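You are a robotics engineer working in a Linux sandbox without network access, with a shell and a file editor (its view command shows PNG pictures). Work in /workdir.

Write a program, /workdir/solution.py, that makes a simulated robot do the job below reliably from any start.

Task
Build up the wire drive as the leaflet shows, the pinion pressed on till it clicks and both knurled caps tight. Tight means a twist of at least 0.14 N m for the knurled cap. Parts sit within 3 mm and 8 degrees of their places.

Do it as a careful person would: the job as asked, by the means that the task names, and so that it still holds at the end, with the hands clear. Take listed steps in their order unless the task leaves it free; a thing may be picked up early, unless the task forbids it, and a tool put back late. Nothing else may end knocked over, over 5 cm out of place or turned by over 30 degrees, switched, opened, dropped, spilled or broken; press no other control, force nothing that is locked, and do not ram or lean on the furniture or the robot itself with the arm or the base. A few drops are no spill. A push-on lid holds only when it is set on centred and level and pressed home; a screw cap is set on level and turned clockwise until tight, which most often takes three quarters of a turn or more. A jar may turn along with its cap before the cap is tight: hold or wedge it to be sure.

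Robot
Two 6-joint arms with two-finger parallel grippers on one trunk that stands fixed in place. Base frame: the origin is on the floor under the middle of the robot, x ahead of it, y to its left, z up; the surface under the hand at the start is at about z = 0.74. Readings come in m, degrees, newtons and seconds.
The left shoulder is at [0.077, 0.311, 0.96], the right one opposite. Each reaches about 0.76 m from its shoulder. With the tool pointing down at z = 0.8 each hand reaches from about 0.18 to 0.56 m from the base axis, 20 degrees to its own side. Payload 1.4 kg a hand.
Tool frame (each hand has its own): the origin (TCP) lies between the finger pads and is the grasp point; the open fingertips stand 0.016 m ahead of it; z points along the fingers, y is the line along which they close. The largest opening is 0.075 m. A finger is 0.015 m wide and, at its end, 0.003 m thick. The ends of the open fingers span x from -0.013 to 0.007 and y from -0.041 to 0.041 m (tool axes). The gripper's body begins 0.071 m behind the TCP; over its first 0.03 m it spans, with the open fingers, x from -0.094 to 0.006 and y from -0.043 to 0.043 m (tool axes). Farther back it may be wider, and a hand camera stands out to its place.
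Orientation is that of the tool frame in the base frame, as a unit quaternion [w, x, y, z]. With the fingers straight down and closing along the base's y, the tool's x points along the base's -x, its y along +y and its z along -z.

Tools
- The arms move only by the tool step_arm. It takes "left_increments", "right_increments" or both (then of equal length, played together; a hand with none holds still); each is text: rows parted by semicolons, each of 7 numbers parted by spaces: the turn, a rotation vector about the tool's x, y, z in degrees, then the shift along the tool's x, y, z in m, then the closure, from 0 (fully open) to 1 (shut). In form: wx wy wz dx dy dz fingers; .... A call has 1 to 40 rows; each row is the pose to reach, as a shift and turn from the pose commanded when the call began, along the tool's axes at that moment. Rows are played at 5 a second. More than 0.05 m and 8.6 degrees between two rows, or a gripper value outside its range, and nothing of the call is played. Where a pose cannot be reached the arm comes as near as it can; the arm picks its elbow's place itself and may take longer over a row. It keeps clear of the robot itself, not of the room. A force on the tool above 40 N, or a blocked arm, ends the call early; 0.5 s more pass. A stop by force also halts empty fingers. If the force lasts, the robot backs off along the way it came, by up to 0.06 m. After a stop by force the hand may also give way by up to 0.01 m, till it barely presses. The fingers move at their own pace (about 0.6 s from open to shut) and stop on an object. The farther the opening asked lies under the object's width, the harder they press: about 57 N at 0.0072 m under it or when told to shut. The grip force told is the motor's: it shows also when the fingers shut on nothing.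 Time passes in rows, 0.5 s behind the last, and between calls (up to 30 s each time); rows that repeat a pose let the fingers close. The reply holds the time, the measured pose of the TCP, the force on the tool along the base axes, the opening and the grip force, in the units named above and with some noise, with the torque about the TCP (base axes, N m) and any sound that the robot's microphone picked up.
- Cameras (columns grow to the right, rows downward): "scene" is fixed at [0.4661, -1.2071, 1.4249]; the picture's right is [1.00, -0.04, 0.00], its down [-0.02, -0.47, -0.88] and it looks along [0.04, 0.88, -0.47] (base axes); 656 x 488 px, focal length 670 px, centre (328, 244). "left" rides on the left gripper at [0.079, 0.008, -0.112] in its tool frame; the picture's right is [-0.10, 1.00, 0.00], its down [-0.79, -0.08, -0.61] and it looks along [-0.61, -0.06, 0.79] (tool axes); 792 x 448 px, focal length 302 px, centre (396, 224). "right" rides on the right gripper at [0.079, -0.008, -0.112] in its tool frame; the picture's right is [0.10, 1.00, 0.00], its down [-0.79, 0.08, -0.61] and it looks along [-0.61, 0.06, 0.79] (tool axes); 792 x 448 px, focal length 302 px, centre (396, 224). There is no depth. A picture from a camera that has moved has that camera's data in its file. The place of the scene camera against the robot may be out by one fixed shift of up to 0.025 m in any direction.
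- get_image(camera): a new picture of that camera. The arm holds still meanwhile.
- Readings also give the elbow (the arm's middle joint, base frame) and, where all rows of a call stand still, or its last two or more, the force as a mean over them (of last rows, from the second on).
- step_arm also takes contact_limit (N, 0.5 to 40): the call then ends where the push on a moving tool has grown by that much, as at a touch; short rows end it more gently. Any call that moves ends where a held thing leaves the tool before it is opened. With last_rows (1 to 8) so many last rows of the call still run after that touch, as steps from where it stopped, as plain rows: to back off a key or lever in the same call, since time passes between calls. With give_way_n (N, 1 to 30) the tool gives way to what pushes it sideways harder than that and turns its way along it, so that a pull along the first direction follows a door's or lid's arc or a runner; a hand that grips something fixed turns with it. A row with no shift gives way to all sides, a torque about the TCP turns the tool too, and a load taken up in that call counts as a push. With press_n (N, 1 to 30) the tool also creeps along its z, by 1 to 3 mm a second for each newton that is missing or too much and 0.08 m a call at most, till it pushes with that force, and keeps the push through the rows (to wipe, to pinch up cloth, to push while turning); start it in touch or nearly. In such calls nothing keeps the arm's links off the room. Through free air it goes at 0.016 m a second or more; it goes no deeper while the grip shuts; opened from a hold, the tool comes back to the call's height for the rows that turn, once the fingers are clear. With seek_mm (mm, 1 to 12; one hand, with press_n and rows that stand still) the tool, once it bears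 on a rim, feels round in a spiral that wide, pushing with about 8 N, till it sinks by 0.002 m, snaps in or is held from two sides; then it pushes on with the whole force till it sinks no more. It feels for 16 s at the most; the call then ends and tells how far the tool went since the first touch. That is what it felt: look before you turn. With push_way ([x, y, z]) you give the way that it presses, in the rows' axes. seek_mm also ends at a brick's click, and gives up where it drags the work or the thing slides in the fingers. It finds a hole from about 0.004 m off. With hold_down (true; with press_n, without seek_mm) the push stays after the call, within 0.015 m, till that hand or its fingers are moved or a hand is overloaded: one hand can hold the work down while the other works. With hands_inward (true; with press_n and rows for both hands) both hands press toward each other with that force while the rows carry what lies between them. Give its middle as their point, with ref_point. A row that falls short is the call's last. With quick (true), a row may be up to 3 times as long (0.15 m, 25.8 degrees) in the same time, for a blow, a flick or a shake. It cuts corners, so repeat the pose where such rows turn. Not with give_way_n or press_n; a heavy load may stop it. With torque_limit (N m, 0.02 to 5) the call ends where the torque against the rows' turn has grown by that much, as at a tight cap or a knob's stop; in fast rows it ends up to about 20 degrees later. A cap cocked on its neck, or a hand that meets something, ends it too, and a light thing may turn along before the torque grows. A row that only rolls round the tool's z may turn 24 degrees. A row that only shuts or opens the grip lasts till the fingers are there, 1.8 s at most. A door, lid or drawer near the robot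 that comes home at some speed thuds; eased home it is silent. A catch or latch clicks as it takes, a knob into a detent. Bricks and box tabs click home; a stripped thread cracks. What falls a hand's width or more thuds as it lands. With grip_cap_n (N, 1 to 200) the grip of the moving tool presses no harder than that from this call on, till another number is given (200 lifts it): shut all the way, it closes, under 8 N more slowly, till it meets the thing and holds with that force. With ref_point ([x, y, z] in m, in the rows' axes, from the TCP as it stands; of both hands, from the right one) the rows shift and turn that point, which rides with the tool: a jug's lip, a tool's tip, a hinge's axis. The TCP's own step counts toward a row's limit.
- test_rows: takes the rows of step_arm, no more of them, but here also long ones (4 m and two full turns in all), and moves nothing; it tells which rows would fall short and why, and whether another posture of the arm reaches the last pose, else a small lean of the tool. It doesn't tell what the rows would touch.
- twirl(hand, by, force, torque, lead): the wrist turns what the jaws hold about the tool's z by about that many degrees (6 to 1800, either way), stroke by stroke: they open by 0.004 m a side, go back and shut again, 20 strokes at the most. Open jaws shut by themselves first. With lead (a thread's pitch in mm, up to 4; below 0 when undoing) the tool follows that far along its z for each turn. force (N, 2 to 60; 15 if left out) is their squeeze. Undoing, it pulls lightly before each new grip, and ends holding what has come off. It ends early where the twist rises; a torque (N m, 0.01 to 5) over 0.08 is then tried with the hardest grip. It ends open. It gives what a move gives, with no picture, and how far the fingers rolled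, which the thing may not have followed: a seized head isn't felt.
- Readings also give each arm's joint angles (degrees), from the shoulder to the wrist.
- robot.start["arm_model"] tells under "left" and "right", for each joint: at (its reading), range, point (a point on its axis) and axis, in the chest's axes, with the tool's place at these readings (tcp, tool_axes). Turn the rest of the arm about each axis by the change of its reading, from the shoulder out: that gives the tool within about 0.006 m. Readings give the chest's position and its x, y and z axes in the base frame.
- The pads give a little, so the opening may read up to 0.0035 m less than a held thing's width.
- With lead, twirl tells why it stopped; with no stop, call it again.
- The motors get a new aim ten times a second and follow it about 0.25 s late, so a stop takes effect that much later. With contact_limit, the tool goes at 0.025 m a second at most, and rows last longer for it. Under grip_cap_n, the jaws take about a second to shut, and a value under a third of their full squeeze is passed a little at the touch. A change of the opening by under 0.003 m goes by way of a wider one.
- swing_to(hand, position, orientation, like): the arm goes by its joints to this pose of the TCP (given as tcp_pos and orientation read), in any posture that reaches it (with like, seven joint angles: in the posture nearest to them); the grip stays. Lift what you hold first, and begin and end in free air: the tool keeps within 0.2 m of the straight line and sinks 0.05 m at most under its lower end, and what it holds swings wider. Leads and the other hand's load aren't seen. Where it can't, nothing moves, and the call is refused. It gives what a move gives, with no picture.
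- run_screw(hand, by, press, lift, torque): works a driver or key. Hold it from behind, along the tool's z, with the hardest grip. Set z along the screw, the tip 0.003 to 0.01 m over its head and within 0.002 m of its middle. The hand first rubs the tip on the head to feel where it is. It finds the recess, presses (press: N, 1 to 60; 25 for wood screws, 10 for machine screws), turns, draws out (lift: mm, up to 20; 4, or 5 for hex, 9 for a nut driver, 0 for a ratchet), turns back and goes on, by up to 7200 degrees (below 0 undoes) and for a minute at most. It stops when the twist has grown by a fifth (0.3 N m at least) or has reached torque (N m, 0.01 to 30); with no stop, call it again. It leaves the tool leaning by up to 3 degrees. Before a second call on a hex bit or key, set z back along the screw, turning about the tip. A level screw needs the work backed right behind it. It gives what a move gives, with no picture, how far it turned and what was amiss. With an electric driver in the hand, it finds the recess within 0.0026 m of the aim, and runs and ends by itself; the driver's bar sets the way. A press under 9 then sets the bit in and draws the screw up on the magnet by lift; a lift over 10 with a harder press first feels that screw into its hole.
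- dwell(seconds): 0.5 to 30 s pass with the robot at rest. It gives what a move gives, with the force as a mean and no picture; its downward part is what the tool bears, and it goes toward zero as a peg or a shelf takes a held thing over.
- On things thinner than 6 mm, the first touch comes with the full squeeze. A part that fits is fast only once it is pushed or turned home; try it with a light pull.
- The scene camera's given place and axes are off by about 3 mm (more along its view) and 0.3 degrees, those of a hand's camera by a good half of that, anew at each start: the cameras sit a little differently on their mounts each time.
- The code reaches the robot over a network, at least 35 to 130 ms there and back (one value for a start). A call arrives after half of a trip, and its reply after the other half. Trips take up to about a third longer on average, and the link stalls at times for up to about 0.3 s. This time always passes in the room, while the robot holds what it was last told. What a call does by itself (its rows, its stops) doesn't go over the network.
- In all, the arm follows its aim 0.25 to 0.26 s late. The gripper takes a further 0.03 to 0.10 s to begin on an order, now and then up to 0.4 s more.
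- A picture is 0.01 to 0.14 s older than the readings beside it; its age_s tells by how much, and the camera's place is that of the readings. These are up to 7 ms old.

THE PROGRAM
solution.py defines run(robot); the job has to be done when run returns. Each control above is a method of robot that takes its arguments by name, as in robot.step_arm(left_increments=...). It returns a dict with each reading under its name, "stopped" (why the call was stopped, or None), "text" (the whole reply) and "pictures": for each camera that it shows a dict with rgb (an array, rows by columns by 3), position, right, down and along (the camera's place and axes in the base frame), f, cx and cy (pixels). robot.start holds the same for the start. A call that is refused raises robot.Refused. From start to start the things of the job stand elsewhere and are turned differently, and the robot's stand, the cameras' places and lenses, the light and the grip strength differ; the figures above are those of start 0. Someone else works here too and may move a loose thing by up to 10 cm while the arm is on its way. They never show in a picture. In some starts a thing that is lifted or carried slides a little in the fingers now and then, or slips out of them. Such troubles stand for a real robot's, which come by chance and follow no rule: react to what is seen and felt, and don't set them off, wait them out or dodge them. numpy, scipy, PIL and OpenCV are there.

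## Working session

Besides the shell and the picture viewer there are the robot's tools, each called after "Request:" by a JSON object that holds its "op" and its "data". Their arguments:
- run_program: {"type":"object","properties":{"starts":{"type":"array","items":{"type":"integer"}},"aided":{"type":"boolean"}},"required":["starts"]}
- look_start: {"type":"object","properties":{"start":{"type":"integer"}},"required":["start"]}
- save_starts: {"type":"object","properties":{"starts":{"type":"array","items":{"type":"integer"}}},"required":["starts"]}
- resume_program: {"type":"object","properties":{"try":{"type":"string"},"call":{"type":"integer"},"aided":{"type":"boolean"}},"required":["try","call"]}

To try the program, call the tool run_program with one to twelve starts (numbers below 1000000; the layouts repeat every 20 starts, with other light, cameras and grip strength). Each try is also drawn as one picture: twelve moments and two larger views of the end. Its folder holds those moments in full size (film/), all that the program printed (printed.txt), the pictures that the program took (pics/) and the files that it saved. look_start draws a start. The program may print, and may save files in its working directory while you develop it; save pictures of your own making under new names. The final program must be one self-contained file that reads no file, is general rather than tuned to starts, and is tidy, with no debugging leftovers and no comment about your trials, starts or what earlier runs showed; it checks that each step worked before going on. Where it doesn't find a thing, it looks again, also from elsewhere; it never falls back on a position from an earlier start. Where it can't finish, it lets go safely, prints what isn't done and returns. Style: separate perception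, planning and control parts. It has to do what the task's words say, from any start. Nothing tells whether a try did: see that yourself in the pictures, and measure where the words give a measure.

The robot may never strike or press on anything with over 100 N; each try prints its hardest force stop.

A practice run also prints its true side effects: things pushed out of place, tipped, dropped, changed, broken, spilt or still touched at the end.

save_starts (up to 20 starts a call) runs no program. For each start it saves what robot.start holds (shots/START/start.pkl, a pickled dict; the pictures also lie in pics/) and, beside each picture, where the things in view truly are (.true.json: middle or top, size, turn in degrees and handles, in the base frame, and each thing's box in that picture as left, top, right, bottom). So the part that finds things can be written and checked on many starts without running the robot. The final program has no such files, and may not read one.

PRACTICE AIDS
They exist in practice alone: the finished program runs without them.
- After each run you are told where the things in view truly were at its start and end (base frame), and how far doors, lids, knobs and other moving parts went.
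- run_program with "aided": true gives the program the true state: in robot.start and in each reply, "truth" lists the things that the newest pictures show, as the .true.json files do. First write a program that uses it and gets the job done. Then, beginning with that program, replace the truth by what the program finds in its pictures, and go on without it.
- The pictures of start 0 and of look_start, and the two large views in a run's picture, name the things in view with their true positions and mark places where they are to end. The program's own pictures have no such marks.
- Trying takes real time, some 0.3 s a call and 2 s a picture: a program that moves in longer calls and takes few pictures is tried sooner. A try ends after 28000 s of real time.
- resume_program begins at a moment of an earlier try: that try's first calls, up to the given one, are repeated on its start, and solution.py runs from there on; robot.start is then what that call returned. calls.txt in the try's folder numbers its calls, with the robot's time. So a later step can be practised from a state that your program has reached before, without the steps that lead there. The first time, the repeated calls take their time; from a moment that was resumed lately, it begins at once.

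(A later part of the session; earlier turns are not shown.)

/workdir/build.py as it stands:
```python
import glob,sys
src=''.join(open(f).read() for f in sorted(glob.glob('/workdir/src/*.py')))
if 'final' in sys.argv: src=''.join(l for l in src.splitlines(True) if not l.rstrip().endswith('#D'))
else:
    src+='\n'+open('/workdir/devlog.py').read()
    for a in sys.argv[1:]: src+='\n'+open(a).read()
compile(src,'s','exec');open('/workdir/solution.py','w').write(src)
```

```bash
cd /workdir && cat src/j_work.py src/k_job.py; cat t33.py; cat exp_drop.py
```

```text
# ----------------------------------------------------------------------------
# Control: picking parts up, setting them down and fitting them
# ----------------------------------------------------------------------------

class Fitter:
    LOOK_DISTANCE = 45 * MM
    # Where to aim, in mm from a seat, at each try to get a part onto it.
    AIMS = ((0, 0), (0, 0), (-1.3, 0), (1.3, 0), (0, 1.3), (0, -1.3), (-2.5, 0), (2.5, 0))
    # The squeezes in N to run a cap down, to tighten it and to carry a part.
    LIGHT_GRIP, FIRM_GRIP, FULL_GRIP = 18, 40, 200
    # The twists in N m, with the joints' friction, that end a stroke and that a tight cap must stand.
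    STROKE_TWIST, TIGHT_TWIST = 0.22, 0.34

    def __init__(self, rig, surveyor):
        self.rig, self.surveyor, self.scene, self.planner = rig, surveyor, rig.scene, rig.planner

    def approach(self, part, move):
        """Brings the hand to where it sees the part closely, and looks."""
        hand, tool = self.rig.hands[move.side], move.source @ move.grip.tool
        hand.opening = self.planner.opening(tool, move.grip.hold, self.rig.terrain(part))
        self.rig.travel(hand, backed_off(tool, self.LOOK_DISTANCE))
        self.surveyor.locate(hand, part, 5, look_around=not part.is_stray)
        source = part.kind.spun_like(part.frame, move.source)
        if np.isinf(self.planner.costs(move.side, source[None], [move.grip], part.rise, self.rig.terrain(part))):
            raise Trouble("the grip does not suit the part as it lies")

    def pick(self, part, move):
        hand, hold = self.rig.hands[move.side], move.grip.hold

        def source():
            return part.kind.spun_like(part.frame, move.source)

        hand.opening = self.planner.opening(source() @ move.grip.tool, hold, self.rig.terrain(part))
        hand.line(backed_off(source() @ move.grip.tool, 22 * MM))
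        self.surveyor.locate(hand, part, 2)
        target = source() @ move.grip.tool
        if not (hand.reach(backed_off(target, 14 * MM), target, pace=4 * MM, onward=True, contact_limit=15)
                and hand.grasp(hold.width, self.FULL_GRIP)):
            self.scene.loose.remove(part)
            self.withdraw(hand)
            raise Trouble("the fingers missed the part")
        self.scene.loose.remove(part)
        part.frame = source()
        hand.load, hand.hold, hand.held = part, hold, inverse(hand.tool) @ part.frame
        hand.held[1, 3] = inverse(move.grip.tool)[1, 3]
        self.surveyor.measure_load(hand, lifted=False)
        lifted = raised(hand.tool, part.rise)
        if not hand.line(lifted, pace=5 * MM, contact_limit=25) and distance_between(hand.tool, lifted)[0] > 9 * MM:
            self.scene.loose.append(self.release(hand))
            raise Trouble("the part does not come free")

    def draw_out(self, part):
        """Slides a part along the bench with the shut fingers, to where it may be gripped."""
        hook = self.planner.hook(part, self.rig.terrain(part))
        if not hook:
            self.scene.loose.remove(part)
            raise Trouble("no grip suits the part")
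        side, tool, pull = hook
        log('HOOK', part.kind.name, side, mm(part.frame[:3, 3]), mm(pull), clock()) #D
        hand = self.rig.hands[side]
        hand.opening = 1 * MM
        self.rig.travel(hand, shifted(raised(tool, 25 * MM), pull / 2))
        self.surveyor.observe(hand)
        hand.line(raised(tool, 12 * MM), pace=4 * MM)
        self.surveyor.observe(hand)
        pressed = raised(tool, -6 * MM)
        hand.line(pressed, shifted(pressed, pull), pace=2.5 * MM, contact_limit=20)
        self.scene.loose.remove(part)
        hand.line(raised(hand.tool, 25 * MM), pace=4 * MM)

    def withdraw(self, hand):
        hand.line(backed_off(hand.tool, 8 * MM), backed_off(hand.tool, 32 * MM), pace=6 * MM)

    def release(self, hand):
        """Lets go of the load and draws back. Returns the part, with the pose it was left in."""
        hand.relax()
        part, hand.load = hand.load, None
        part.frame = hand.tool @ hand.held
        hand.set_opening(self.planner.opening(hand.tool, hand.hold, self.rig.terrain()))
        self.withdraw(hand)
        return part

    def put_down(self, hand, frame):
        """Sets the load down on the bench, or a guide in its holder. What is let go leaning
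        falls into a pose that has to be looked for."""
        if hand.load.kind.rest and hand.load.kind.is_laid_out(frame):
            self.lower(hand, frame)
        else:
            self.rig.travel(hand, raised(frame, HOVER) @ inverse(hand.held))
            self.surveyor.measure_load(hand)
            hand.correction = np.eye(4)
            hand.carry(raised(frame, 5 * MM), raised(frame, -3 * MM), pace=3 * MM, contact_limit=12)
        part = self.release(hand)
        part.frame = slid_to(frame, part.frame)
        if lean_of(frame) < 0.1:
            self.scene.loose.append(part)

    def align(self, hand, aim):
        """Brings the load to just over its pin or slot."""
        entry = hand.load.kind.entry
        for _ in range(2):
            hand.carry(raised(aim, entry + 9 * MM), raised(aim, entry + 4.5 * MM), pace=3 * MM)
            self.surveyor.measure_load(hand)
            if lean_of(hand.load_frame) < 2:
                break
        for height in (4, 3.3, 2.6):
            log('  aligned', mmd(aim, hand.load_frame)) #D
            if np.linalg.norm((hand.load_frame - aim)[:2, 3]) < 0.8 * MM:
                break
            hand.carry(raised(aim, entry + height * MM), onward=True)

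    def lower(self, hand, seat):
        """Gets the load down its pin or into its slot, trying around the place if it lands on a rim.
        A pinion or a cap is only set on."""
        kind = hand.load.kind
        self.rig.travel(hand, raised(seat, kind.entry + HOVER) @ inverse(hand.held))
        self.surveyor.measure_load(hand)
        for offset in self.AIMS:
            aim = shifted(seat, np.r_[offset, 0] * MM)
            self.align(hand, aim)
            hand.carry(raised(aim, kind.entry - (4 if kind is CAP else 5.5) * MM), pace=2 * MM, onward=True, contact_limit=14)
            self.surveyor.measure_load(hand)
            log('  entered', mmd(seat, hand.load_frame)) #D
            if kind is CAP:
                if hand.has_load_at(raised(seat, THREAD_LENGTH)):
                    return
            elif (hand.load_frame - seat)[2, 3] < kind.entry - 2.5 * MM:
                if kind is PINION:
                    return
                hand.carry(raised(seat, -2 * MM), pace=3 * MM, contact_limit=15)
                log('  down', mmd(seat, hand.load_frame)) #D
                if (hand.load_frame - seat)[2, 3] < 3.5 * MM:
                    return
            hand.line(raised(hand.tool, 6 * MM), pace=3 * MM)
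        raise Trouble("the part does not go onto its seat")

    def press_home(self, hand, seat):
        """Presses harder step by step till the load clicks."""
        for depth in (2, 5, 8, 11, 14):
            hand.carry(raised(seat, -depth * MM), pace=2 * MM, contact_limit=30)
            if hand.heard("snap", "click"):
                return
        raise Trouble("the pinion did not click home")

    def fit(self, hand, seat):
        kind = hand.load.kind
        self.lower(hand, seat @ level_pose((0, 0, 0), 3 * kind.swing))
        if kind is PINION:
            self.press_home(hand, seat)
        if kind.swing:
            hand.carry(raised(seat, 0.5 * MM) @ level_pose((0, 0, 0), -kind.swing), turn_pace=1.5)
        part = self.release(hand)
        part.frame = raised(seat, THREAD_LENGTH * (kind is CAP))
        if kind is not PINION:
            self.confirm(hand, part)
        self.scene.fitted.append(part)

    def confirm(self, hand, part, sink=0.0):
        """Looks, and if need be looks again from farther back, whether a part sits where it should or
        up to `sink` lower; returns its pose. If it does not, it counts as loose again."""
        for again in (False, True):
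            if again:
                with contextlib.suppress(NoPath):
                    self.rig.travel(hand, backed_off(hand.tool, 25 * MM))
            fit = self.surveyor.inspect(hand, part, part.frame)
            length, angle = distance_between(raised(part.frame, np.clip((fit.frame - part.frame)[2, 3], -sink, 0)), fit.frame)
            if fit.score > 0.4 and length < 2.5 * MM and angle < 5:
                return fit.frame
        if fit.score > 0.4:
            part.frame = fit.frame
            self.scene.loose.append(part)
        raise Trouble("the part does not sit right")

    def tighten(self, cap, seat):
        """Screws a cap down, stroke by stroke, till it stands a firm twist."""
        stroke = self.planner.stroke(seat, self.rig.terrain(cap))
        if not stroke:
            raise Trouble("no grip suits the cap")
        side, start, sweep = stroke
        log('STROKE', side, sweep, clock()) #D
        hand, width = self.rig.hands[side], CAP.holds[0].width
        hand.opening = width + STROKE_PLAY
        self.rig.travel(hand, backed_off(raised(start, THREAD_LENGTH), 25 * MM))
        self.scene.fitted.remove(cap)
        cap.frame = raised(seat, THREAD_LENGTH)
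        height = np.clip((self.confirm(hand, cap, THREAD_LENGTH) - seat)[2, 3], 0, THREAD_LENGTH)
        cap.frame = raised(seat, height)
        self.scene.fitted.append(cap)

        def arc(angle):
            now = -yaw_of(hand.tool @ inverse(start))
            angles = np.linspace(now, angle, 2 + int(abs(angle - now) / 6))[1:]
            return [turned_about(raised(start, height - 0.5 * MM), seat[:3, 3], turn_z(-a)) for a in angles]

        def stands_twist():
            for angle in range(18, min(sweep, 70), 6):
                hand.line(*arc(angle), turn_pace=3)
                if hand.torque[2] > self.TIGHT_TWIST:
                    return True
            return False

        resists = is_tight = False
        for count in range(int(1.3 * 360 * THREAD_LENGTH / THREAD_PITCH / sweep) + 3):
            hand.anchor()
            back = arc(0)
            if not (hand.reach(*back, back[-1], back[-1], pace=4 * MM, turn_pace=7, **{} if count else {"contact_limit": 15})
                    and hand.grasp(width, self.FIRM_GRIP if resists else self.LIGHT_GRIP)):
                break
            if resists:
                is_tight, resists = stands_twist(), False
            else:
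                resists = not hand.line(*arc(sweep), turn_pace=7, torque_limit=self.STROKE_TWIST)
                height = max(0.0, height - THREAD_PITCH * sweep / 360)
            hand.set_opening(width + STROKE_PLAY)
            if is_tight:
                break
        self.withdraw(hand)
        cap.frame = raised(seat, height)
        if not is_tight or distance_between(seat, self.surveyor.inspect(hand, cap, cap.frame).frame)[0] > 2.5 * MM:
            raise Trouble("the cap is not tight")


# ----------------------------------------------------------------------------
# The job: survey the bench, then fetch and fit each part in the leaflet's order
# ----------------------------------------------------------------------------

class Job:
    MOST_ATTEMPTS, MOST_MOVES = 10, 5
    RELAY_COST = 15

    def __init__(self, robot):
        self.rig = Rig(robot)
        self.scene, self.planner = self.rig.scene, self.rig.planner
        self.surveyor = Surveyor(self.rig)
        self.fitter = Fitter(self.rig, self.surveyor)

    def plan(self, kind, seat):
        """A part, and the cheapest move that brings it to the seat or else to a handier place, if any does.
        A stray part goes first."""
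        parts = [part for part in self.scene.loose_of(kind) if part.is_stray] or self.scene.loose_of(kind)
        plans = [(np.inf, max(parts, key=lambda part: part.score), None)]
        for part in parts:
            terrain = self.rig.terrain(part)
            takings = self.planner.ends(kind, part.frame, part.rise, terrain, usual_grips(kind))
            settings = self.planner.ends(kind, seat, kind.entry + HOVER, terrain, usual_grips(kind))
            move = self.planner.direct(takings, settings)
            if move:
                plans.append((move.cost, part, move))
            if not move or (move.cost > 2 * self.RELAY_COST and not kind.rest):
                if part.is_stray:
                    takings = self.planner.ends(kind, part.frame, part.rise, terrain, all_grips(kind))
                move = self.planner.relay(kind, takings, settings, terrain)
                if move:
                    plans.append((move.cost + self.RELAY_COST, part, move))
        return min(plans, key=lambda plan: plan[0])[1:]

    def install(self, kind, seat):
        """Fetches a part and fits it, by way of places on the bench if need be."""
        for _ in range(self.MOST_MOVES):
            if len(self.scene.loose_of(kind)) < self.scene.unfitted(kind):
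                self.surveyor.search(kind)
            if not self.scene.loose_of(kind):
                raise NotFound("the part was not found")
            part, move = self.plan(kind, seat)
            if not move:
                self.fitter.draw_out(part)
                continue
            hand = self.rig.hands[move.side]
            log('STEP', kind.name, move.side, 'hold', (kind.holds + kind.spare_holds).index(move.grip.hold), move.grip.yaw, move.grip.tilt, 'leans', round(lean_of(move.source)), round(lean_of(move.target)), 'yaws', round(yaw_of(move.source)), round(yaw_of(move.target)), 'from', mm(move.source[:3, 3]), 'to', mm(move.target[:3, 3]), 'cost', round(move.cost), clock()) #D
            self.fitter.approach(part, move)
            self.fitter.pick(part, move)
            if np.allclose(move.target[:3, 3], seat[:3, 3]):
                return self.fitter.fit(hand, move.target)
            self.fitter.put_down(hand, move.target)
        raise Trouble("the part cannot be brought to its seat")

    def fitted_at(self, seat):
        return next((part for part in self.scene.fitted if distance_between(part.frame, seat)[0] < 7 * MM), None)

    def complete(self, kind, seat):
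        """Does one step of the leaflet, or what is left of it."""
        if not self.fitted_at(seat):
            self.install(kind, seat)
        if kind is CAP:
            self.fitter.tighten(self.fitted_at(seat), seat)

    def free_hand(self):
        """After a trouble: puts back what the hand still holds, or lets go and draws back."""
        hand = self.rig.active
        if hand and hand.load:
            hand.line(raised(hand.tool, 30 * MM), pace=5 * MM, contact_limit=25)
            self.fitter.put_down(hand, hand.load.frame)
        elif hand and not hand.opening:
            hand.set_opening(hand.gap + 8 * MM)
            self.fitter.withdraw(hand)

    def persist(self, action, *arguments):
        """Tries an action till it works; raises the last trouble if it never does."""
        attempts = 0
        while True:
            try:
                self.free_hand()
                return action(*arguments)
            except Trouble as trouble:
                log('TROUBLE', trouble, clock()) #D
                attempts += trouble.weight
                if attempts >= self.MOST_ATTEMPTS:
                    raise

    def work(self):
        """Does the job, and returns a line on each thing that is not done."""
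        steps, undone = list(STEPS), []
        try:
            self.persist(self.surveyor.survey)
            while steps:
                kind, position = steps[0]
                self.persist(self.complete, kind, pose(np.array(position) * MM))
                steps.pop(0)
        except Trouble as trouble:
            undone.append(f"to fit: {', '.join(kind.name for kind, _ in steps)} ({trouble})")
        try:
            self.persist(self.rig.park)
        except Trouble as trouble:
            undone.append(f"to clear the hands ({trouble})")
        return undone


def run(robot):
    for line in Job(robot).work():
        print("Not done:", line)
from kv import *
import types,random
L=pickle.load(open('layouts.pkl','rb'));start=pickle.load(open('runs/007_start0/start.pkl','rb'))
C=Calibration({s:Chain(start,s) for s in('left','right')});C.housing=HTRUE;P=Planner(C)
def com(kind):
    hs=[ConvexHull(s[3]) for s in kind.shape.solids];w=np.array([h.volume for h in hs])
    return sum(a*s[3].mean(0) for a,s in zip(w,kind.shape.solids))/w.sum()
def settle(kind,frame,ground):
    c=com(kind);V=kind.shape.corners-c;R=frame[:3,:3].copy();u=R[2].copy();u0=u.copy()
    for st in [0.03]*150+[0.01]*30+[0.003]*30+[0.0007]*20:
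        cand=unit(np.vstack([u,u+st*Shape.spokes(u,48)]));u=cand[np.argmin((-V@cand.T).max(0)+1e-9*np.arange(49))]
    ax=np.cross(R@u,UP);R=turn(unit(ax)*np.arccos(np.clip(u@u0,-1,1)))@R
    f=pose(apply(frame,c),R)@pose(-c);return kind.settled(kind.right_way_up(kind.resting_on(f,ground)))
def routes(m,p,S):
    park=inverse(HTRUE)@pose((0.25,0.46*(1 if m.side=='left' else -1),1.0),tool_rotation(20*(1 if m.side=='left' else -1),0));q=lambda T:P.postures(m.side,[T])[0][0]
    a,b=m.source@m.grip.tool,m.target@m.grip.tool;w=m.grip.hold.width;bad=''
    if P.route(m.side,q(park),backed_off(a,0.045),hand_cloud(w+0.01),Terrain(S.things())) is None: bad+=' NOPATH1'
    cl=np.vstack([hand_cloud(w),apply(inverse(m.grip.tool),p.kind.shape.cloud)])
    if P.route(m.side,q(raised(a,p.rise-0.002)),raised(b,(p.kind.entry if m.target[2,3]>-0.01 else 0)+HOVER),cl,Terrain(S.things(p))) is None: bad+=' NOPATH2'
    return bad
def mkjob(S):
    job=Job.__new__(Job);job.scene=S;job.planner=P;job.rig=types.SimpleNamespace(terrain=lambda w=None:Terrain(S.things(w)));return job
def trial(seed,names):
    rnd=np.random.default_rng(seed);n=int(rnd.integers(20));idx=[i for i,(k,_) in enumerate(STEPS) if not names or any(a in k.name for a in names)];i=idx[seed%len(idx)]
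    S=Scene();S.loose=tparts(L[n]);S.holders={p.kind:p.frame for p in S.loose if p.kind.rest}
    for p in S.loose: p.frame=p.kind.settled(p.frame)
    for k,pos in STEPS[:i]:
        ps=S.loose_of(k)
        if ps: S.loose.remove(ps[0])
        S.fitted.append(Part(k,pose(np.array(pos)*MM)))
    kind,pos=STEPS[i];seat=pose(np.array(pos)*MM)
    if not S.loose_of(kind): return
    p=S.loose_of(kind)[0];T=Terrain(S.things(p));src=p.middle
    for _ in range(300):
        at=src+(seat[:3,3]-src)*rnd.uniform(0,1)+rnd.normal(0,0.025,3);ground=0.0 if HOUSING.gap(at[None]*(1,1,0))<=1e-4 else BENCH
        f=settle(kind,pose(at,Rotation.random(random_state=rnd).as_matrix())@pose(-kind.shape.middle),ground)
        if T.clearance(raised(f,1.5*MM)[None],kind.shape.cloud,0)[0]>0: break
    else: return
    p.frame=f;job=mkjob(S);out='%d L%d %s %s lean %.0f:'%(seed,n,kind.name,mm(p.middle).astype(int),lean_of(f));t=time.time();end='ENDLESS'
    S.loose=[q for q in S.loose]
    for it in range(6):
        q,m=job.plan(kind,seat)
        if q is not p: end='ok';break
        if not m:
            h=P.hook(p,Terrain(S.things(p)))
            if not h: end='STUCK';break
            out+=' hook';p.frame=shifted(p.frame,h[2]*0.75);g=0.0 if HOUSING.gap(p.middle[None]*(1,1,0))<=1e-4 else BENCH;p.frame=settle(kind,p.frame,g);continue
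        w=lambda F:180-lean_of(F@m.grip.tool)
        out+=' [%s h%d %d/%d sl %.0f>%.0f c%.0f%s'%(m.side[0],(kind.holds+kind.spare_holds).index(m.grip.hold),m.grip.yaw,m.grip.tilt,w(m.source),w(m.target),m.cost,routes(m,p,S))
        if np.allclose(m.target[:3,3],seat[:3,3]): out+=' seat]';end='ok';break
        p.frame=m.target if lean_of(m.target)<0.1 else settle(kind,m.target,BENCH);out+=' %.0f>%.0f]'%(lean_of(m.target),lean_of(p.frame))
    print(out,end,'%.0fs'%(time.time()-t),flush=True)
if __name__=='__main__':
    for seed in range(int(sys.argv[1]),int(sys.argv[2]),2): trial(seed,sys.argv[3:])
import random
def truths(kind):
    key={'drive gear':'gear','inlet pressure arm':'inlet','outlet pressure arm':'outlet'}.get(kind.name,kind.name)
    return [t for t in _truth[0] or () if key in t['name']]
def _run(robot):
    job=Job(robot);job.surveyor.survey();rig=job.rig;rnd=random.Random(int(abs(robot.start['left_tcp_pos'][0])*1e6)+len(str(robot.start['truth'])))
    for kind,position in STEPS:
      try:
        seat=pose(np.array(position)*MM)
        if not job.scene.loose_of(kind): continue
        part,move=job.plan(kind,seat)
        if not move: job.scene.fitted.append(part);job.scene.loose.remove(part);continue
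        hand=rig.hands[move.side]
        job.fitter.approach(part,move);job.fitter.pick(part,move)
        src=hand.load_frame[:3,3]
        play=hand.play;k=rnd.randint(5,10)
        def cut(readings,**o):
            hand.play=play
            n=min(k,len(readings)-3);closure=[1]*n+[np.clip(1-(hand.hold.width+8*MM)/FULL_OPENING,0,1)]*3
            path=[hand.command]+readings[:n+3]
            steps=[step_between(hand.command,r) for r in path[1:]]
            rows=";".join(" ".join(f"{v:.5f}" for v in (*np.degrees(s[3:]),*s[:3],c)) for s,c in zip(steps,closure))
            hand.load=None;hand.opening=hand.hold.width+8*MM
            log('DROPAT',kind.name,'row',n,'of',len(readings),mm(apply(inverse(rig.calibration.housing),path[n+1][:3,3])))
            return hand.send(robot.step_arm,path,**{hand.side+'_increments':rows})
        hand.play=cut
        rig.travel(hand,raised(move.target,kind.entry+HOVER)@inverse(hand.held))
        hand.opening=FULL_OPENING
        here=hand.tool
        for lookout in (None,0,1,2):
            if lookout is None: hand.line(raised(hand.tool,25*MM))
            else:
                ts=truths(kind)
                at=min((np.array(t['centre'])-(0.52,-0.05,0.808) for t in ts),key=lambda p:np.linalg.norm((p-here[:3,3])[:2])) if ts else here[:3,3]*(1,1,0)+(0,0,BENCH)
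                cands=[]
                for tries in range(60):
                    R=tool_rotation(rnd.uniform(-70,70),rnd.uniform(-10,25));cam=R@hand.mount[:3,:3]
                    ray=cam@unit((0,rnd.uniform(-0.45,-0.1),1));P=at-ray*(0.17,0.24,0.3)[lookout]-R@hand.mount[:3,3]
                    T=pose(P,R)
                    if rig.planner.postures(hand.side,[T])[1][0]>5 and rig.terrain().clearance(T[None],hand.cloud())[0]>0.012 and P[2]>at[2]+0.05: break
                else: continue
                try: rig.travel(hand,T)
                except Trouble: continue
            job.surveyor.observe(hand)
        ts=truths(kind)
        if ts:
            t=min(ts,key=lambda t:np.linalg.norm((np.array(t['centre'])-(0.52,-0.05,0.808)-here[:3,3])[:2]))
            at=np.array(t['centre'])-(0.52,-0.05,0.808)
            log('LANDED',kind.name,'from',mm(src),'at',mm(at),'yaw',t['yaw'],'tilt',t.get('tilt'),t['foot_top_z'],t['size'],'pic',_n[0])
            r=kind.shape.size/MM*0.6
            dummy=Kind('junk',Shape().mass((-r,r),(-r,r),(-10,15)).done(),{},[],0);job.scene.fitted.append(Part(dummy,pose(at)))
        else: log('LANDED',kind.name,'unseen')
      except Trouble as t:
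        log('TROUBLE',t)
        try: job.free_hand()
        except Trouble: pass
```

```bash
cd /workdir && cp -r src src_v4 && python build.py && wc solution.py
```

```text
  2349  14079 123902 solution.py
```

Request:
{"op": "run_program", "data": {"starts": [1,15,16], "aided": true}}

```text
start 1: the program ran to its end; ended at 987 s after 451 calls; force stops 0; side effects: none; picture: runs/036_start1/film.png
truly, at the start (base frame, m): brass wire guide middle [0.49, -0.235, 0.766], turned -90.0 degrees; blue wire guide middle [0.49, -0.295, 0.766], turned -90.0 degrees; drive gear middle [0.412, 0.193, 0.751], turned -112.0 degrees; feed roll middle [0.564, 0.145, 0.746], turned -94.0 degrees; inlet pressure arm middle [0.616, -0.212, 0.756], turned -116.0 degrees; tensioner middle [0.463, -0.384, 0.751], turned -157.0 degrees; drive gear middle [0.502, 0.266, 0.751], turned -124.0 degrees; feed roll middle [0.642, 0.189, 0.746], turned -92.0 degrees; outlet pressure arm middle [0.638, -0.321, 0.756], turned -77.0 degrees; tensioner middle [0.565, -0.33, 0.751], turned -176.0 degrees; motor pinion middle [0.458, 0.014, 0.75], turned -67.0 degrees; knurled cap middle [0.581, 0.22, 0.748], turned -75.0 degrees; knurled cap middle [0.661, 0.354, 0.748], turned -99.0 degrees
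truly, at the end (base frame, m): brass wire guide middle [0.539, -0.05, 0.817], turned -90.0 degrees; blue wire guide middle [0.539, 0.042, 0.817], turned -90.0 degrees; drive gear middle [0.52, -0.082, 0.819], turned -142.0 degrees; feed roll middle [0.519, -0.082, 0.823], turned -114.0 degrees; inlet pressure arm middle [0.56, -0.008, 0.824], turned -90.0 degrees; tensioner middle [0.555, 0.018, 0.834], turned -90.0 degrees; drive gear middle [0.52, -0.018, 0.819], turned -153.0 degrees; feed roll middle [0.519, -0.018, 0.823], turned -142.0 degrees; outlet pressure arm middle [0.56, -0.092, 0.824], turned -90.0 degrees; tensioner middle [0.555, -0.118, 0.834], turned -90.0 degrees; motor pinion middle [0.506, -0.05, 0.819], turned 73.0 degrees; knurled cap middle [0.52, -0.018, 0.839], turned -95.0 degrees; knurled cap middle [0.52, -0.082, 0.839], turned -162.0 degrees

start 15: the program ran to its end; ended at 1204 s after 529 calls; force stops 0; side effects: none; picture: runs/036_start15/film.png
truly, at the start (base frame, m): brass wire guide middle [0.49, -0.235, 0.766], turned -90.0 degrees; blue wire guide middle [0.49, -0.295, 0.766], turned -90.0 degrees; drive gear middle [0.548, 0.178, 0.751], turned -80.0 degrees; feed roll middle [0.441, 0.089, 0.746], turned -109.0 degrees; inlet pressure arm middle [0.645, -0.157, 0.756], turned -95.0 degrees; tensioner middle [0.413, -0.371, 0.751], turned 151.0 degrees; drive gear middle [0.41, 0.238, 0.751], turned -64.0 degrees; feed roll middle [0.646, 0.226, 0.746], turned -122.0 degrees; outlet pressure arm middle [0.612, -0.273, 0.756], turned -104.0 degrees; tensioner middle [0.527, -0.417, 0.751], turned 175.0 degrees; motor pinion middle [0.455, 0.144, 0.75], turned -100.0 degrees; knurled cap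 middle [0.554, 0.246, 0.748], turned -82.0 degrees; knurled cap middle [0.501, 0.282, 0.748], turned -125.0 degrees
truly, at the end (base frame, m): brass wire guide middle [0.539, -0.05, 0.817], turned -89.0 degrees; blue wire guide middle [0.539, 0.042, 0.817], turned -91.0 degrees; drive gear middle [0.52, -0.082, 0.819], turned -110.0 degrees; feed roll middle [0.52, -0.019, 0.823], turned -119.0 degrees; inlet pressure arm middle [0.559, -0.009, 0.824], turned -89.0 degrees; tensioner middle [0.555, 0.018, 0.834], turned -90.0 degrees; drive gear middle [0.52, -0.018, 0.819], turned -84.0 degrees; feed roll middle [0.52, -0.083, 0.823], turned -152.0 degrees; outlet pressure arm middle [0.56, -0.092, 0.824], turned -90.0 degrees; tensioner middle [0.555, -0.118, 0.834], turned -90.0 degrees; motor pinion middle [0.506, -0.05, 0.819], turned -120.0 degrees; knurled cap middle [0.52, -0.018, 0.839], turned -103.0 degrees; knurled cap middle [0.52, -0.082, 0.839], turned -164.0 degrees

start 16: the program ran to its end; ended at 1090 s after 482 calls; force stops 0; side effects: none; picture: runs/036_start16/film.png
truly, at the start (base frame, m): brass wire guide middle [0.49, -0.235, 0.766], turned -90.0 degrees; blue wire guide middle [0.49, -0.295, 0.766], turned -90.0 degrees; drive gear middle [0.379, 0.207, 0.751], turned -109.0 degrees; feed roll middle [0.578, 0.142, 0.746], turned -76.0 degrees; inlet pressure arm middle [0.646, -0.258, 0.756], turned -95.0 degrees; tensioner middle [0.413, -0.408, 0.751], turned -154.0 degrees; drive gear middle [0.482, 0.285, 0.751], turned -90.0 degrees; feed roll middle [0.571, 0.225, 0.746], turned -90.0 degrees; outlet pressure arm middle [0.68, -0.376, 0.756], turned -66.0 degrees; tensioner middle [0.515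, -0.393, 0.751], turned 166.0 degrees; motor pinion middle [0.457, 0.127, 0.75], turned -77.0 degrees; knurled cap middle [0.467, 0.216, 0.748], turned -130.0 degrees; knurled cap middle [0.584, 0.378, 0.748], turned -119.0 degrees
truly, at the end (base frame, m): brass wire guide middle [0.539, -0.05, 0.817], turned -90.0 degrees; blue wire guide middle [0.539, 0.042, 0.817], turned -90.0 degrees; drive gear middle [0.52, -0.082, 0.819], turned -140.0 degrees; feed roll middle [0.52, -0.083, 0.823], turned -97.0 degrees; inlet pressure arm middle [0.559, -0.009, 0.824], turned -88.0 degrees; tensioner middle [0.555, 0.018, 0.834], turned -90.0 degrees; drive gear middle [0.52, -0.018, 0.819], turned -120.0 degrees; feed roll middle [0.52, -0.018, 0.823], turned -140.0 degrees; outlet pressure arm middle [0.56, -0.092, 0.824], turned -90.0 degrees; tensioner middle [0.555, -0.118, 0.834], turned -90.0 degrees; motor pinion middle [0.506, -0.05, 0.819], turned -95.0 degrees; knurled cap middle [0.52, -0.018, 0.839], turned -151.0 degrees; knurled cap middle [0.52, -0.082, 0.839], turned 177.0 degrees
```

```bash
cd /workdir && for s in 1 15 16; do echo == $s; grep -E "^(STEP|TROUBLE|HOOK|END|STROKE|EXAMINE)|gone|SLID" runs/036_start$s/log.txt | cut -c1-230; done
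```

```text
== 1
STEP pinion right hold 0 0 -10 leans 0 0 yaws 150 -70 from [-61.4  62.6 -68. ] to [-14.   0.   0.] cost 7 call 31 t=97 cpu=80
STEP drive gear left hold 0 0 25 leans 0 0 yaws 0 -30 from [-20.6 316.9 -68. ] to [ 0. 32.  0.] cost 5 call 53 t=168 cpu=91
STEP drive gear right hold 0 0 35 leans 0 0 yaws 60 30 from [-108.9  247.6  -68. ] to [  0. -32.   0.] cost 7 call 74 t=204 cpu=101
STEP feed roll left hold 0 0 30 leans 0 0 yaws -10 -60 from [122.8 239.  -68. ] to [ 0. 32.  9.] cost 7 call 96 t=250 cpu=115
STEP feed roll left hold 0 0 35 leans 0 0 yaws -20 -40 from [ 43.7 194.5 -68. ] to [  0. -32.   9.] cost 7 call 119 t=290 cpu=126
STEP blue wire guide right hold 0 0 35 leans 0 0 yaws -1 0 from [ -30.6 -244.9  -50.5] to [18.8 92.   0. ] cost 9 call 141 t=325 cpu=139
STEP brass wire guide right hold 1 0 20 leans 0 0 yaws -3 0 from [ -32.  -183.8  -50.5] to [18.8  0.   0. ] cost 11 call 171 t=378 cpu=157
STEP knurled cap left hold 0 0 25 leans 0 0 yaws -10 -30 from [ 60.6 271.8 -68. ] to [ 0.  32.  22.6] cost 5 call 201 t=423 cpu=175
STROKE right 126 call 222 t=459 cpu=184
STEP knurled cap left hold 0 0 35 leans 0 0 yaws 10 -40 from [137.1 404.3 -68. ] to [  0.  -32.   22.6] cost 7 call 281 t=632 cpu=187
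STROKE right 150 call 304 t=667 cpu=194
STEP inlet pressure arm right hold 2 45 30 leans 0 0 yaws -26 0 from [  94.  -192.7  -68. ] to [52. 13.  0.] cost 15 call 356 t=833 cpu=199
STEP outlet pressure arm right hold 0 0 25 leans 0 0 yaws 13 0 from [ 122.6 -240.3  -68. ] to [ 52. -13.   0.] cost 13 call 378 t=869 cpu=210
STEP tensioner right hold 0 0 35 leans 0 0 yaws -68 0 from [ -75.8 -292.2  -68. ] to [-10.  68.  15.] cost 12 call 401 t=904 cpu=221
STEP tensioner right hold 1 50 8 leans 0 0 yaws -86 0 from [  40.6 -233.7  -68. ] to [-10. -68.  15.] cost 11 call 431 t=950 cpu=235
  held 144 0.28 [-0.1 -0.1 0.0|0.2 -0.0 -0.3] 0.68 [2.8 -2.3 1.1|-0.7 -0.2 6.8] SLID TRUE [ 0.4 -0.3  0.8] yaw -79 tilt 2
END call 451 t=987 cpu=245
== 15
  gone drive gear [ 209. -125.  -68.] 0.03
  gone feed roll [-80.2 142.5 -68. ] 0.02
  gone feed roll [-112.5  160.1  -68. ] 0.01
STEP pinion left hold 0 0 30 leans 0 0 yaws -20 -40 from [-64.  193.4 -68. ] to [-14.   0.   0.] cost 6 call 31 t=99 cpu=92
STEP drive gear left hold 0 0 30 leans 0 0 yaws -10 -30 from [-111.4  287.7  -68. ] to [ 0. 32.  0.] cost 6 call 50 t=158 cpu=103
STEP drive gear left hold 0 0 40 leans 0 0 yaws -10 -40 from [ 28.4 226.2 -68. ] to [  0. -32.   0.] cost 11 call 69 t=191 cpu=114
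STEP feed roll right hold 0 0 20 leans 0 0 yaws 40 30 from [-78.7 136.7 -68. ] to [ 0. 32.  9.] cost 4 call 90 t=225 cpu=125
STEP feed roll left hold 0 0 35 leans 0 0 yaws -10 -40 from [125.7 276.5 -68. ] to [  0. -32.   9.] cost 9 call 111 t=271 cpu=140
STEP blue wire guide right hold 0 0 35 leans 0 0 yaws -1 0 from [ -31.  -246.   -50.5] to [18.8 92.   0. ] cost 9 call 133 t=312 cpu=152
STEP brass wire guide right hold 1 0 20 leans 0 0 yaws -11 0 from [ -31.6 -185.7  -50.5] to [18.8  0.   0. ] cost 11 call 176 t=384 cpu=176
STEP knurled cap left hold 0 0 30 leans 0 0 yaws -10 -30 from [ 33.1 296.5 -68. ] to [ 0.  32.  22.6] cost 6 call 198 t=419 cpu=188
STROKE right 126 call 217 t=452 cpu=195
TROUBLE the cap is not tight call 256 t=564 cpu=197
STROKE right 126 call 256 t=564 cpu=197
TROUBLE the cap is not tight call 271 t=600 cpu=198
STROKE right 126 call 271 t=600 cpu=199
STEP knurled cap left hold 0 0 40 leans 0 0 yaws 0 -40 from [-19.8 331.6 -68. ] to [  0.  -32.   22.6] cost 11 call 295 t=653 cpu=201
STROKE right 150 call 317 t=691 cpu=213
STEP inlet pressure arm right hold 2 45 30 leans 0 0 yaws -4 0 from [ 134.4 -135.7  -68. ] to [52. 13.  0.] cost 17 call 367 t=860 cpu=218
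  gone inlet pressure arm [ 134.4 -135.7  -68. ] 0.02
TROUBLE the part is no longer where it was call 369 t=865 cpu=223
STEP inlet pressure arm right hold 2 45 40 leans 0 0 yaws -9 -20 from [ 168.6 -174.5  -68. ] to [ -80. -100.  -68.] cost 38 call 369 t=865 cpu=227
  held 149 0.58 [-0.3 0.5 0.3|0.2 0.4 -0.4] 0.71 [0.8 1.3 -0.2|-0.2 0.3 -3.2] SLID TRUE [-0.8 -3.4  3.1] yaw -13 tilt 1
STEP inlet pressure arm right hold 2 45 30 leans 0 0 yaws -20 0 from [-78.2 -98.4 -68. ] to [52. 13.  0.] cost 15 call 383 t=903 cpu=238
STEP outlet pressure arm right hold 1 78 30 leans 0 0 yaws -15 0 from [ 111.5 -197.9  -68. ] to [ 52. -13.   0.] cost 11 call 406 t=940 cpu=252
STEP tensioner right hold 0 0 35 leans 0 0 yaws -95 0 from [  11. -324.  -68.] to [-10.  68.  15.] cost 12 call 429 t=978 cpu=265
TROUBLE the part slipped out of the fingers call 438 t=1000 cpu=269
EXAMINE tensioner [  37.3 -170.   -53.6] 3 [187, 115, 195, 123, 195, 152] [  37.9 -170.3  -54.6] lean 2.6 TRUE [ 0.1  0.3 -0.4] tilt 2 call 449 t=1037 cpu=317
STEP tensioner right hold 1 40 25 leans 0 0 yaws -119 0 from [ -85.5 -283.   -68. ] to [-10.  68.  15.] cost 16 call 449 t=1037 cpu=323
  held 123 0.44 [0.4 -0.7 0.9|-0.1 -0.2 -0.2] 0.59 [0.8 -1.9 -0.0|0.0 -0.0 5.1] SLID TRUE [0.4 2.4 0.4] yaw -109 tilt 2
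  held 92 0.53 [0.2 -0.1 -0.0|0.1 -0.7 0.5] 0.69 [0.1 -0.0 0.2|-0.1 -1.6 3.9] SLID 0.70  TRUE [-1.1  0.1  1.5] yaw 4 tilt 2
STEP tensioner right hold 0 0 0 leans 0 0 yaws -77 40 from [  28.  -127.2  -68. ] to [-140. -160.  -68.] cost 12 call 492 t=1130 cpu=348
STEP tensioner right hold 0 0 25 leans 0 0 yaws 40 0 from [-140.5 -160.   -68. ] to [-10. -68.  15.] cost 7 call 506 t=1166 cpu=355
END call 529 t=1204 cpu=365
== 16
STEP pinion right hold 0 0 25 leans 0 0 yaws 50 30 from [-62.9 176.8 -68. ] to [-14.   0.   0.] cost 5 call 31 t=98 cpu=86
STEP drive gear left hold 0 0 25 leans 0 0 yaws 0 -30 from [-41.  335.7 -68. ] to [ 0. 32.  0.] cost 5 call 68 t=189 cpu=104
STEP drive gear right hold 0 0 30 leans 0 0 yaws 60 30 from [-140.4  259.   -68. ] to [  0. -32.   0.] cost 6 call 91 t=230 cpu=115
STEP feed roll left hold 0 0 25 leans 0 0 yaws -10 -60 from [ 49.3 277.5 -68. ] to [ 0. 32.  9.] cost 6 call 113 t=277 cpu=129
STEP feed roll left hold 0 0 35 leans 0 0 yaws -20 -40 from [ 57.9 191.6 -68. ] to [  0. -32.   9.] cost 7 call 142 t=325 cpu=142
STEP blue wire guide right hold 0 0 30 leans 0 0 yaws 0 0 from [ -30.1 -245.   -50.5] to [18.8 92.   0. ] cost 8 call 162 t=361 cpu=154
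STEP brass wire guide right hold 1 0 20 leans 0 0 yaws 4 0 from [ -30.3 -185.5  -50.5] to [18.8  0.   0. ] cost 10 call 185 t=406 cpu=168
STEP knurled cap left hold 0 0 25 leans 0 0 yaws -10 -30 from [-53.4 264.6 -68. ] to [ 0.  32.  22.6] cost 5 call 207 t=443 cpu=181
STROKE right 138 call 229 t=479 cpu=189
STEP knurled cap left hold 0 0 35 leans 0 0 yaws 11 -40 from [ 61. 426. -68.] to [  0.  -32.   22.6] cost 7 call 284 t=656 cpu=192
STROKE right 150 call 307 t=696 cpu=203
TROUBLE the cap is not tight call 346 t=823 cpu=206
STROKE right 150 call 346 t=823 cpu=207
TROUBLE the cap is not tight call 368 t=880 cpu=209
STROKE right 150 call 368 t=880 cpu=211
TROUBLE the cap is not tight call 382 t=907 cpu=214
STROKE right 150 call 382 t=907 cpu=216
STEP inlet pressure arm right hold 0 0 30 leans 0 0 yaws -4 0 from [ 135.3 -240.4  -68. ] to [52. 13.  0.] cost 14 call 397 t=931 cpu=221
STEP outlet pressure arm right hold 0 0 35 leans 0 0 yaws 24 0 from [ 158.6 -295.6  -68. ] to [ 52. -13.   0.] cost 16 call 420 t=973 cpu=235
STEP tensioner right hold 0 0 30 leans 0 0 yaws -64 0 from [-126.9 -318.7  -68. ] to [-10.  68.  15.] cost 10 call 441 t=1011 cpu=246
STEP tensioner right hold 0 0 25 leans 0 0 yaws -104 0 from [   5.1 -300.5  -68. ] to [-10. -68.  15.] cost 9 call 461 t=1048 cpu=257
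END call 482 t=1090 cpu=267
```

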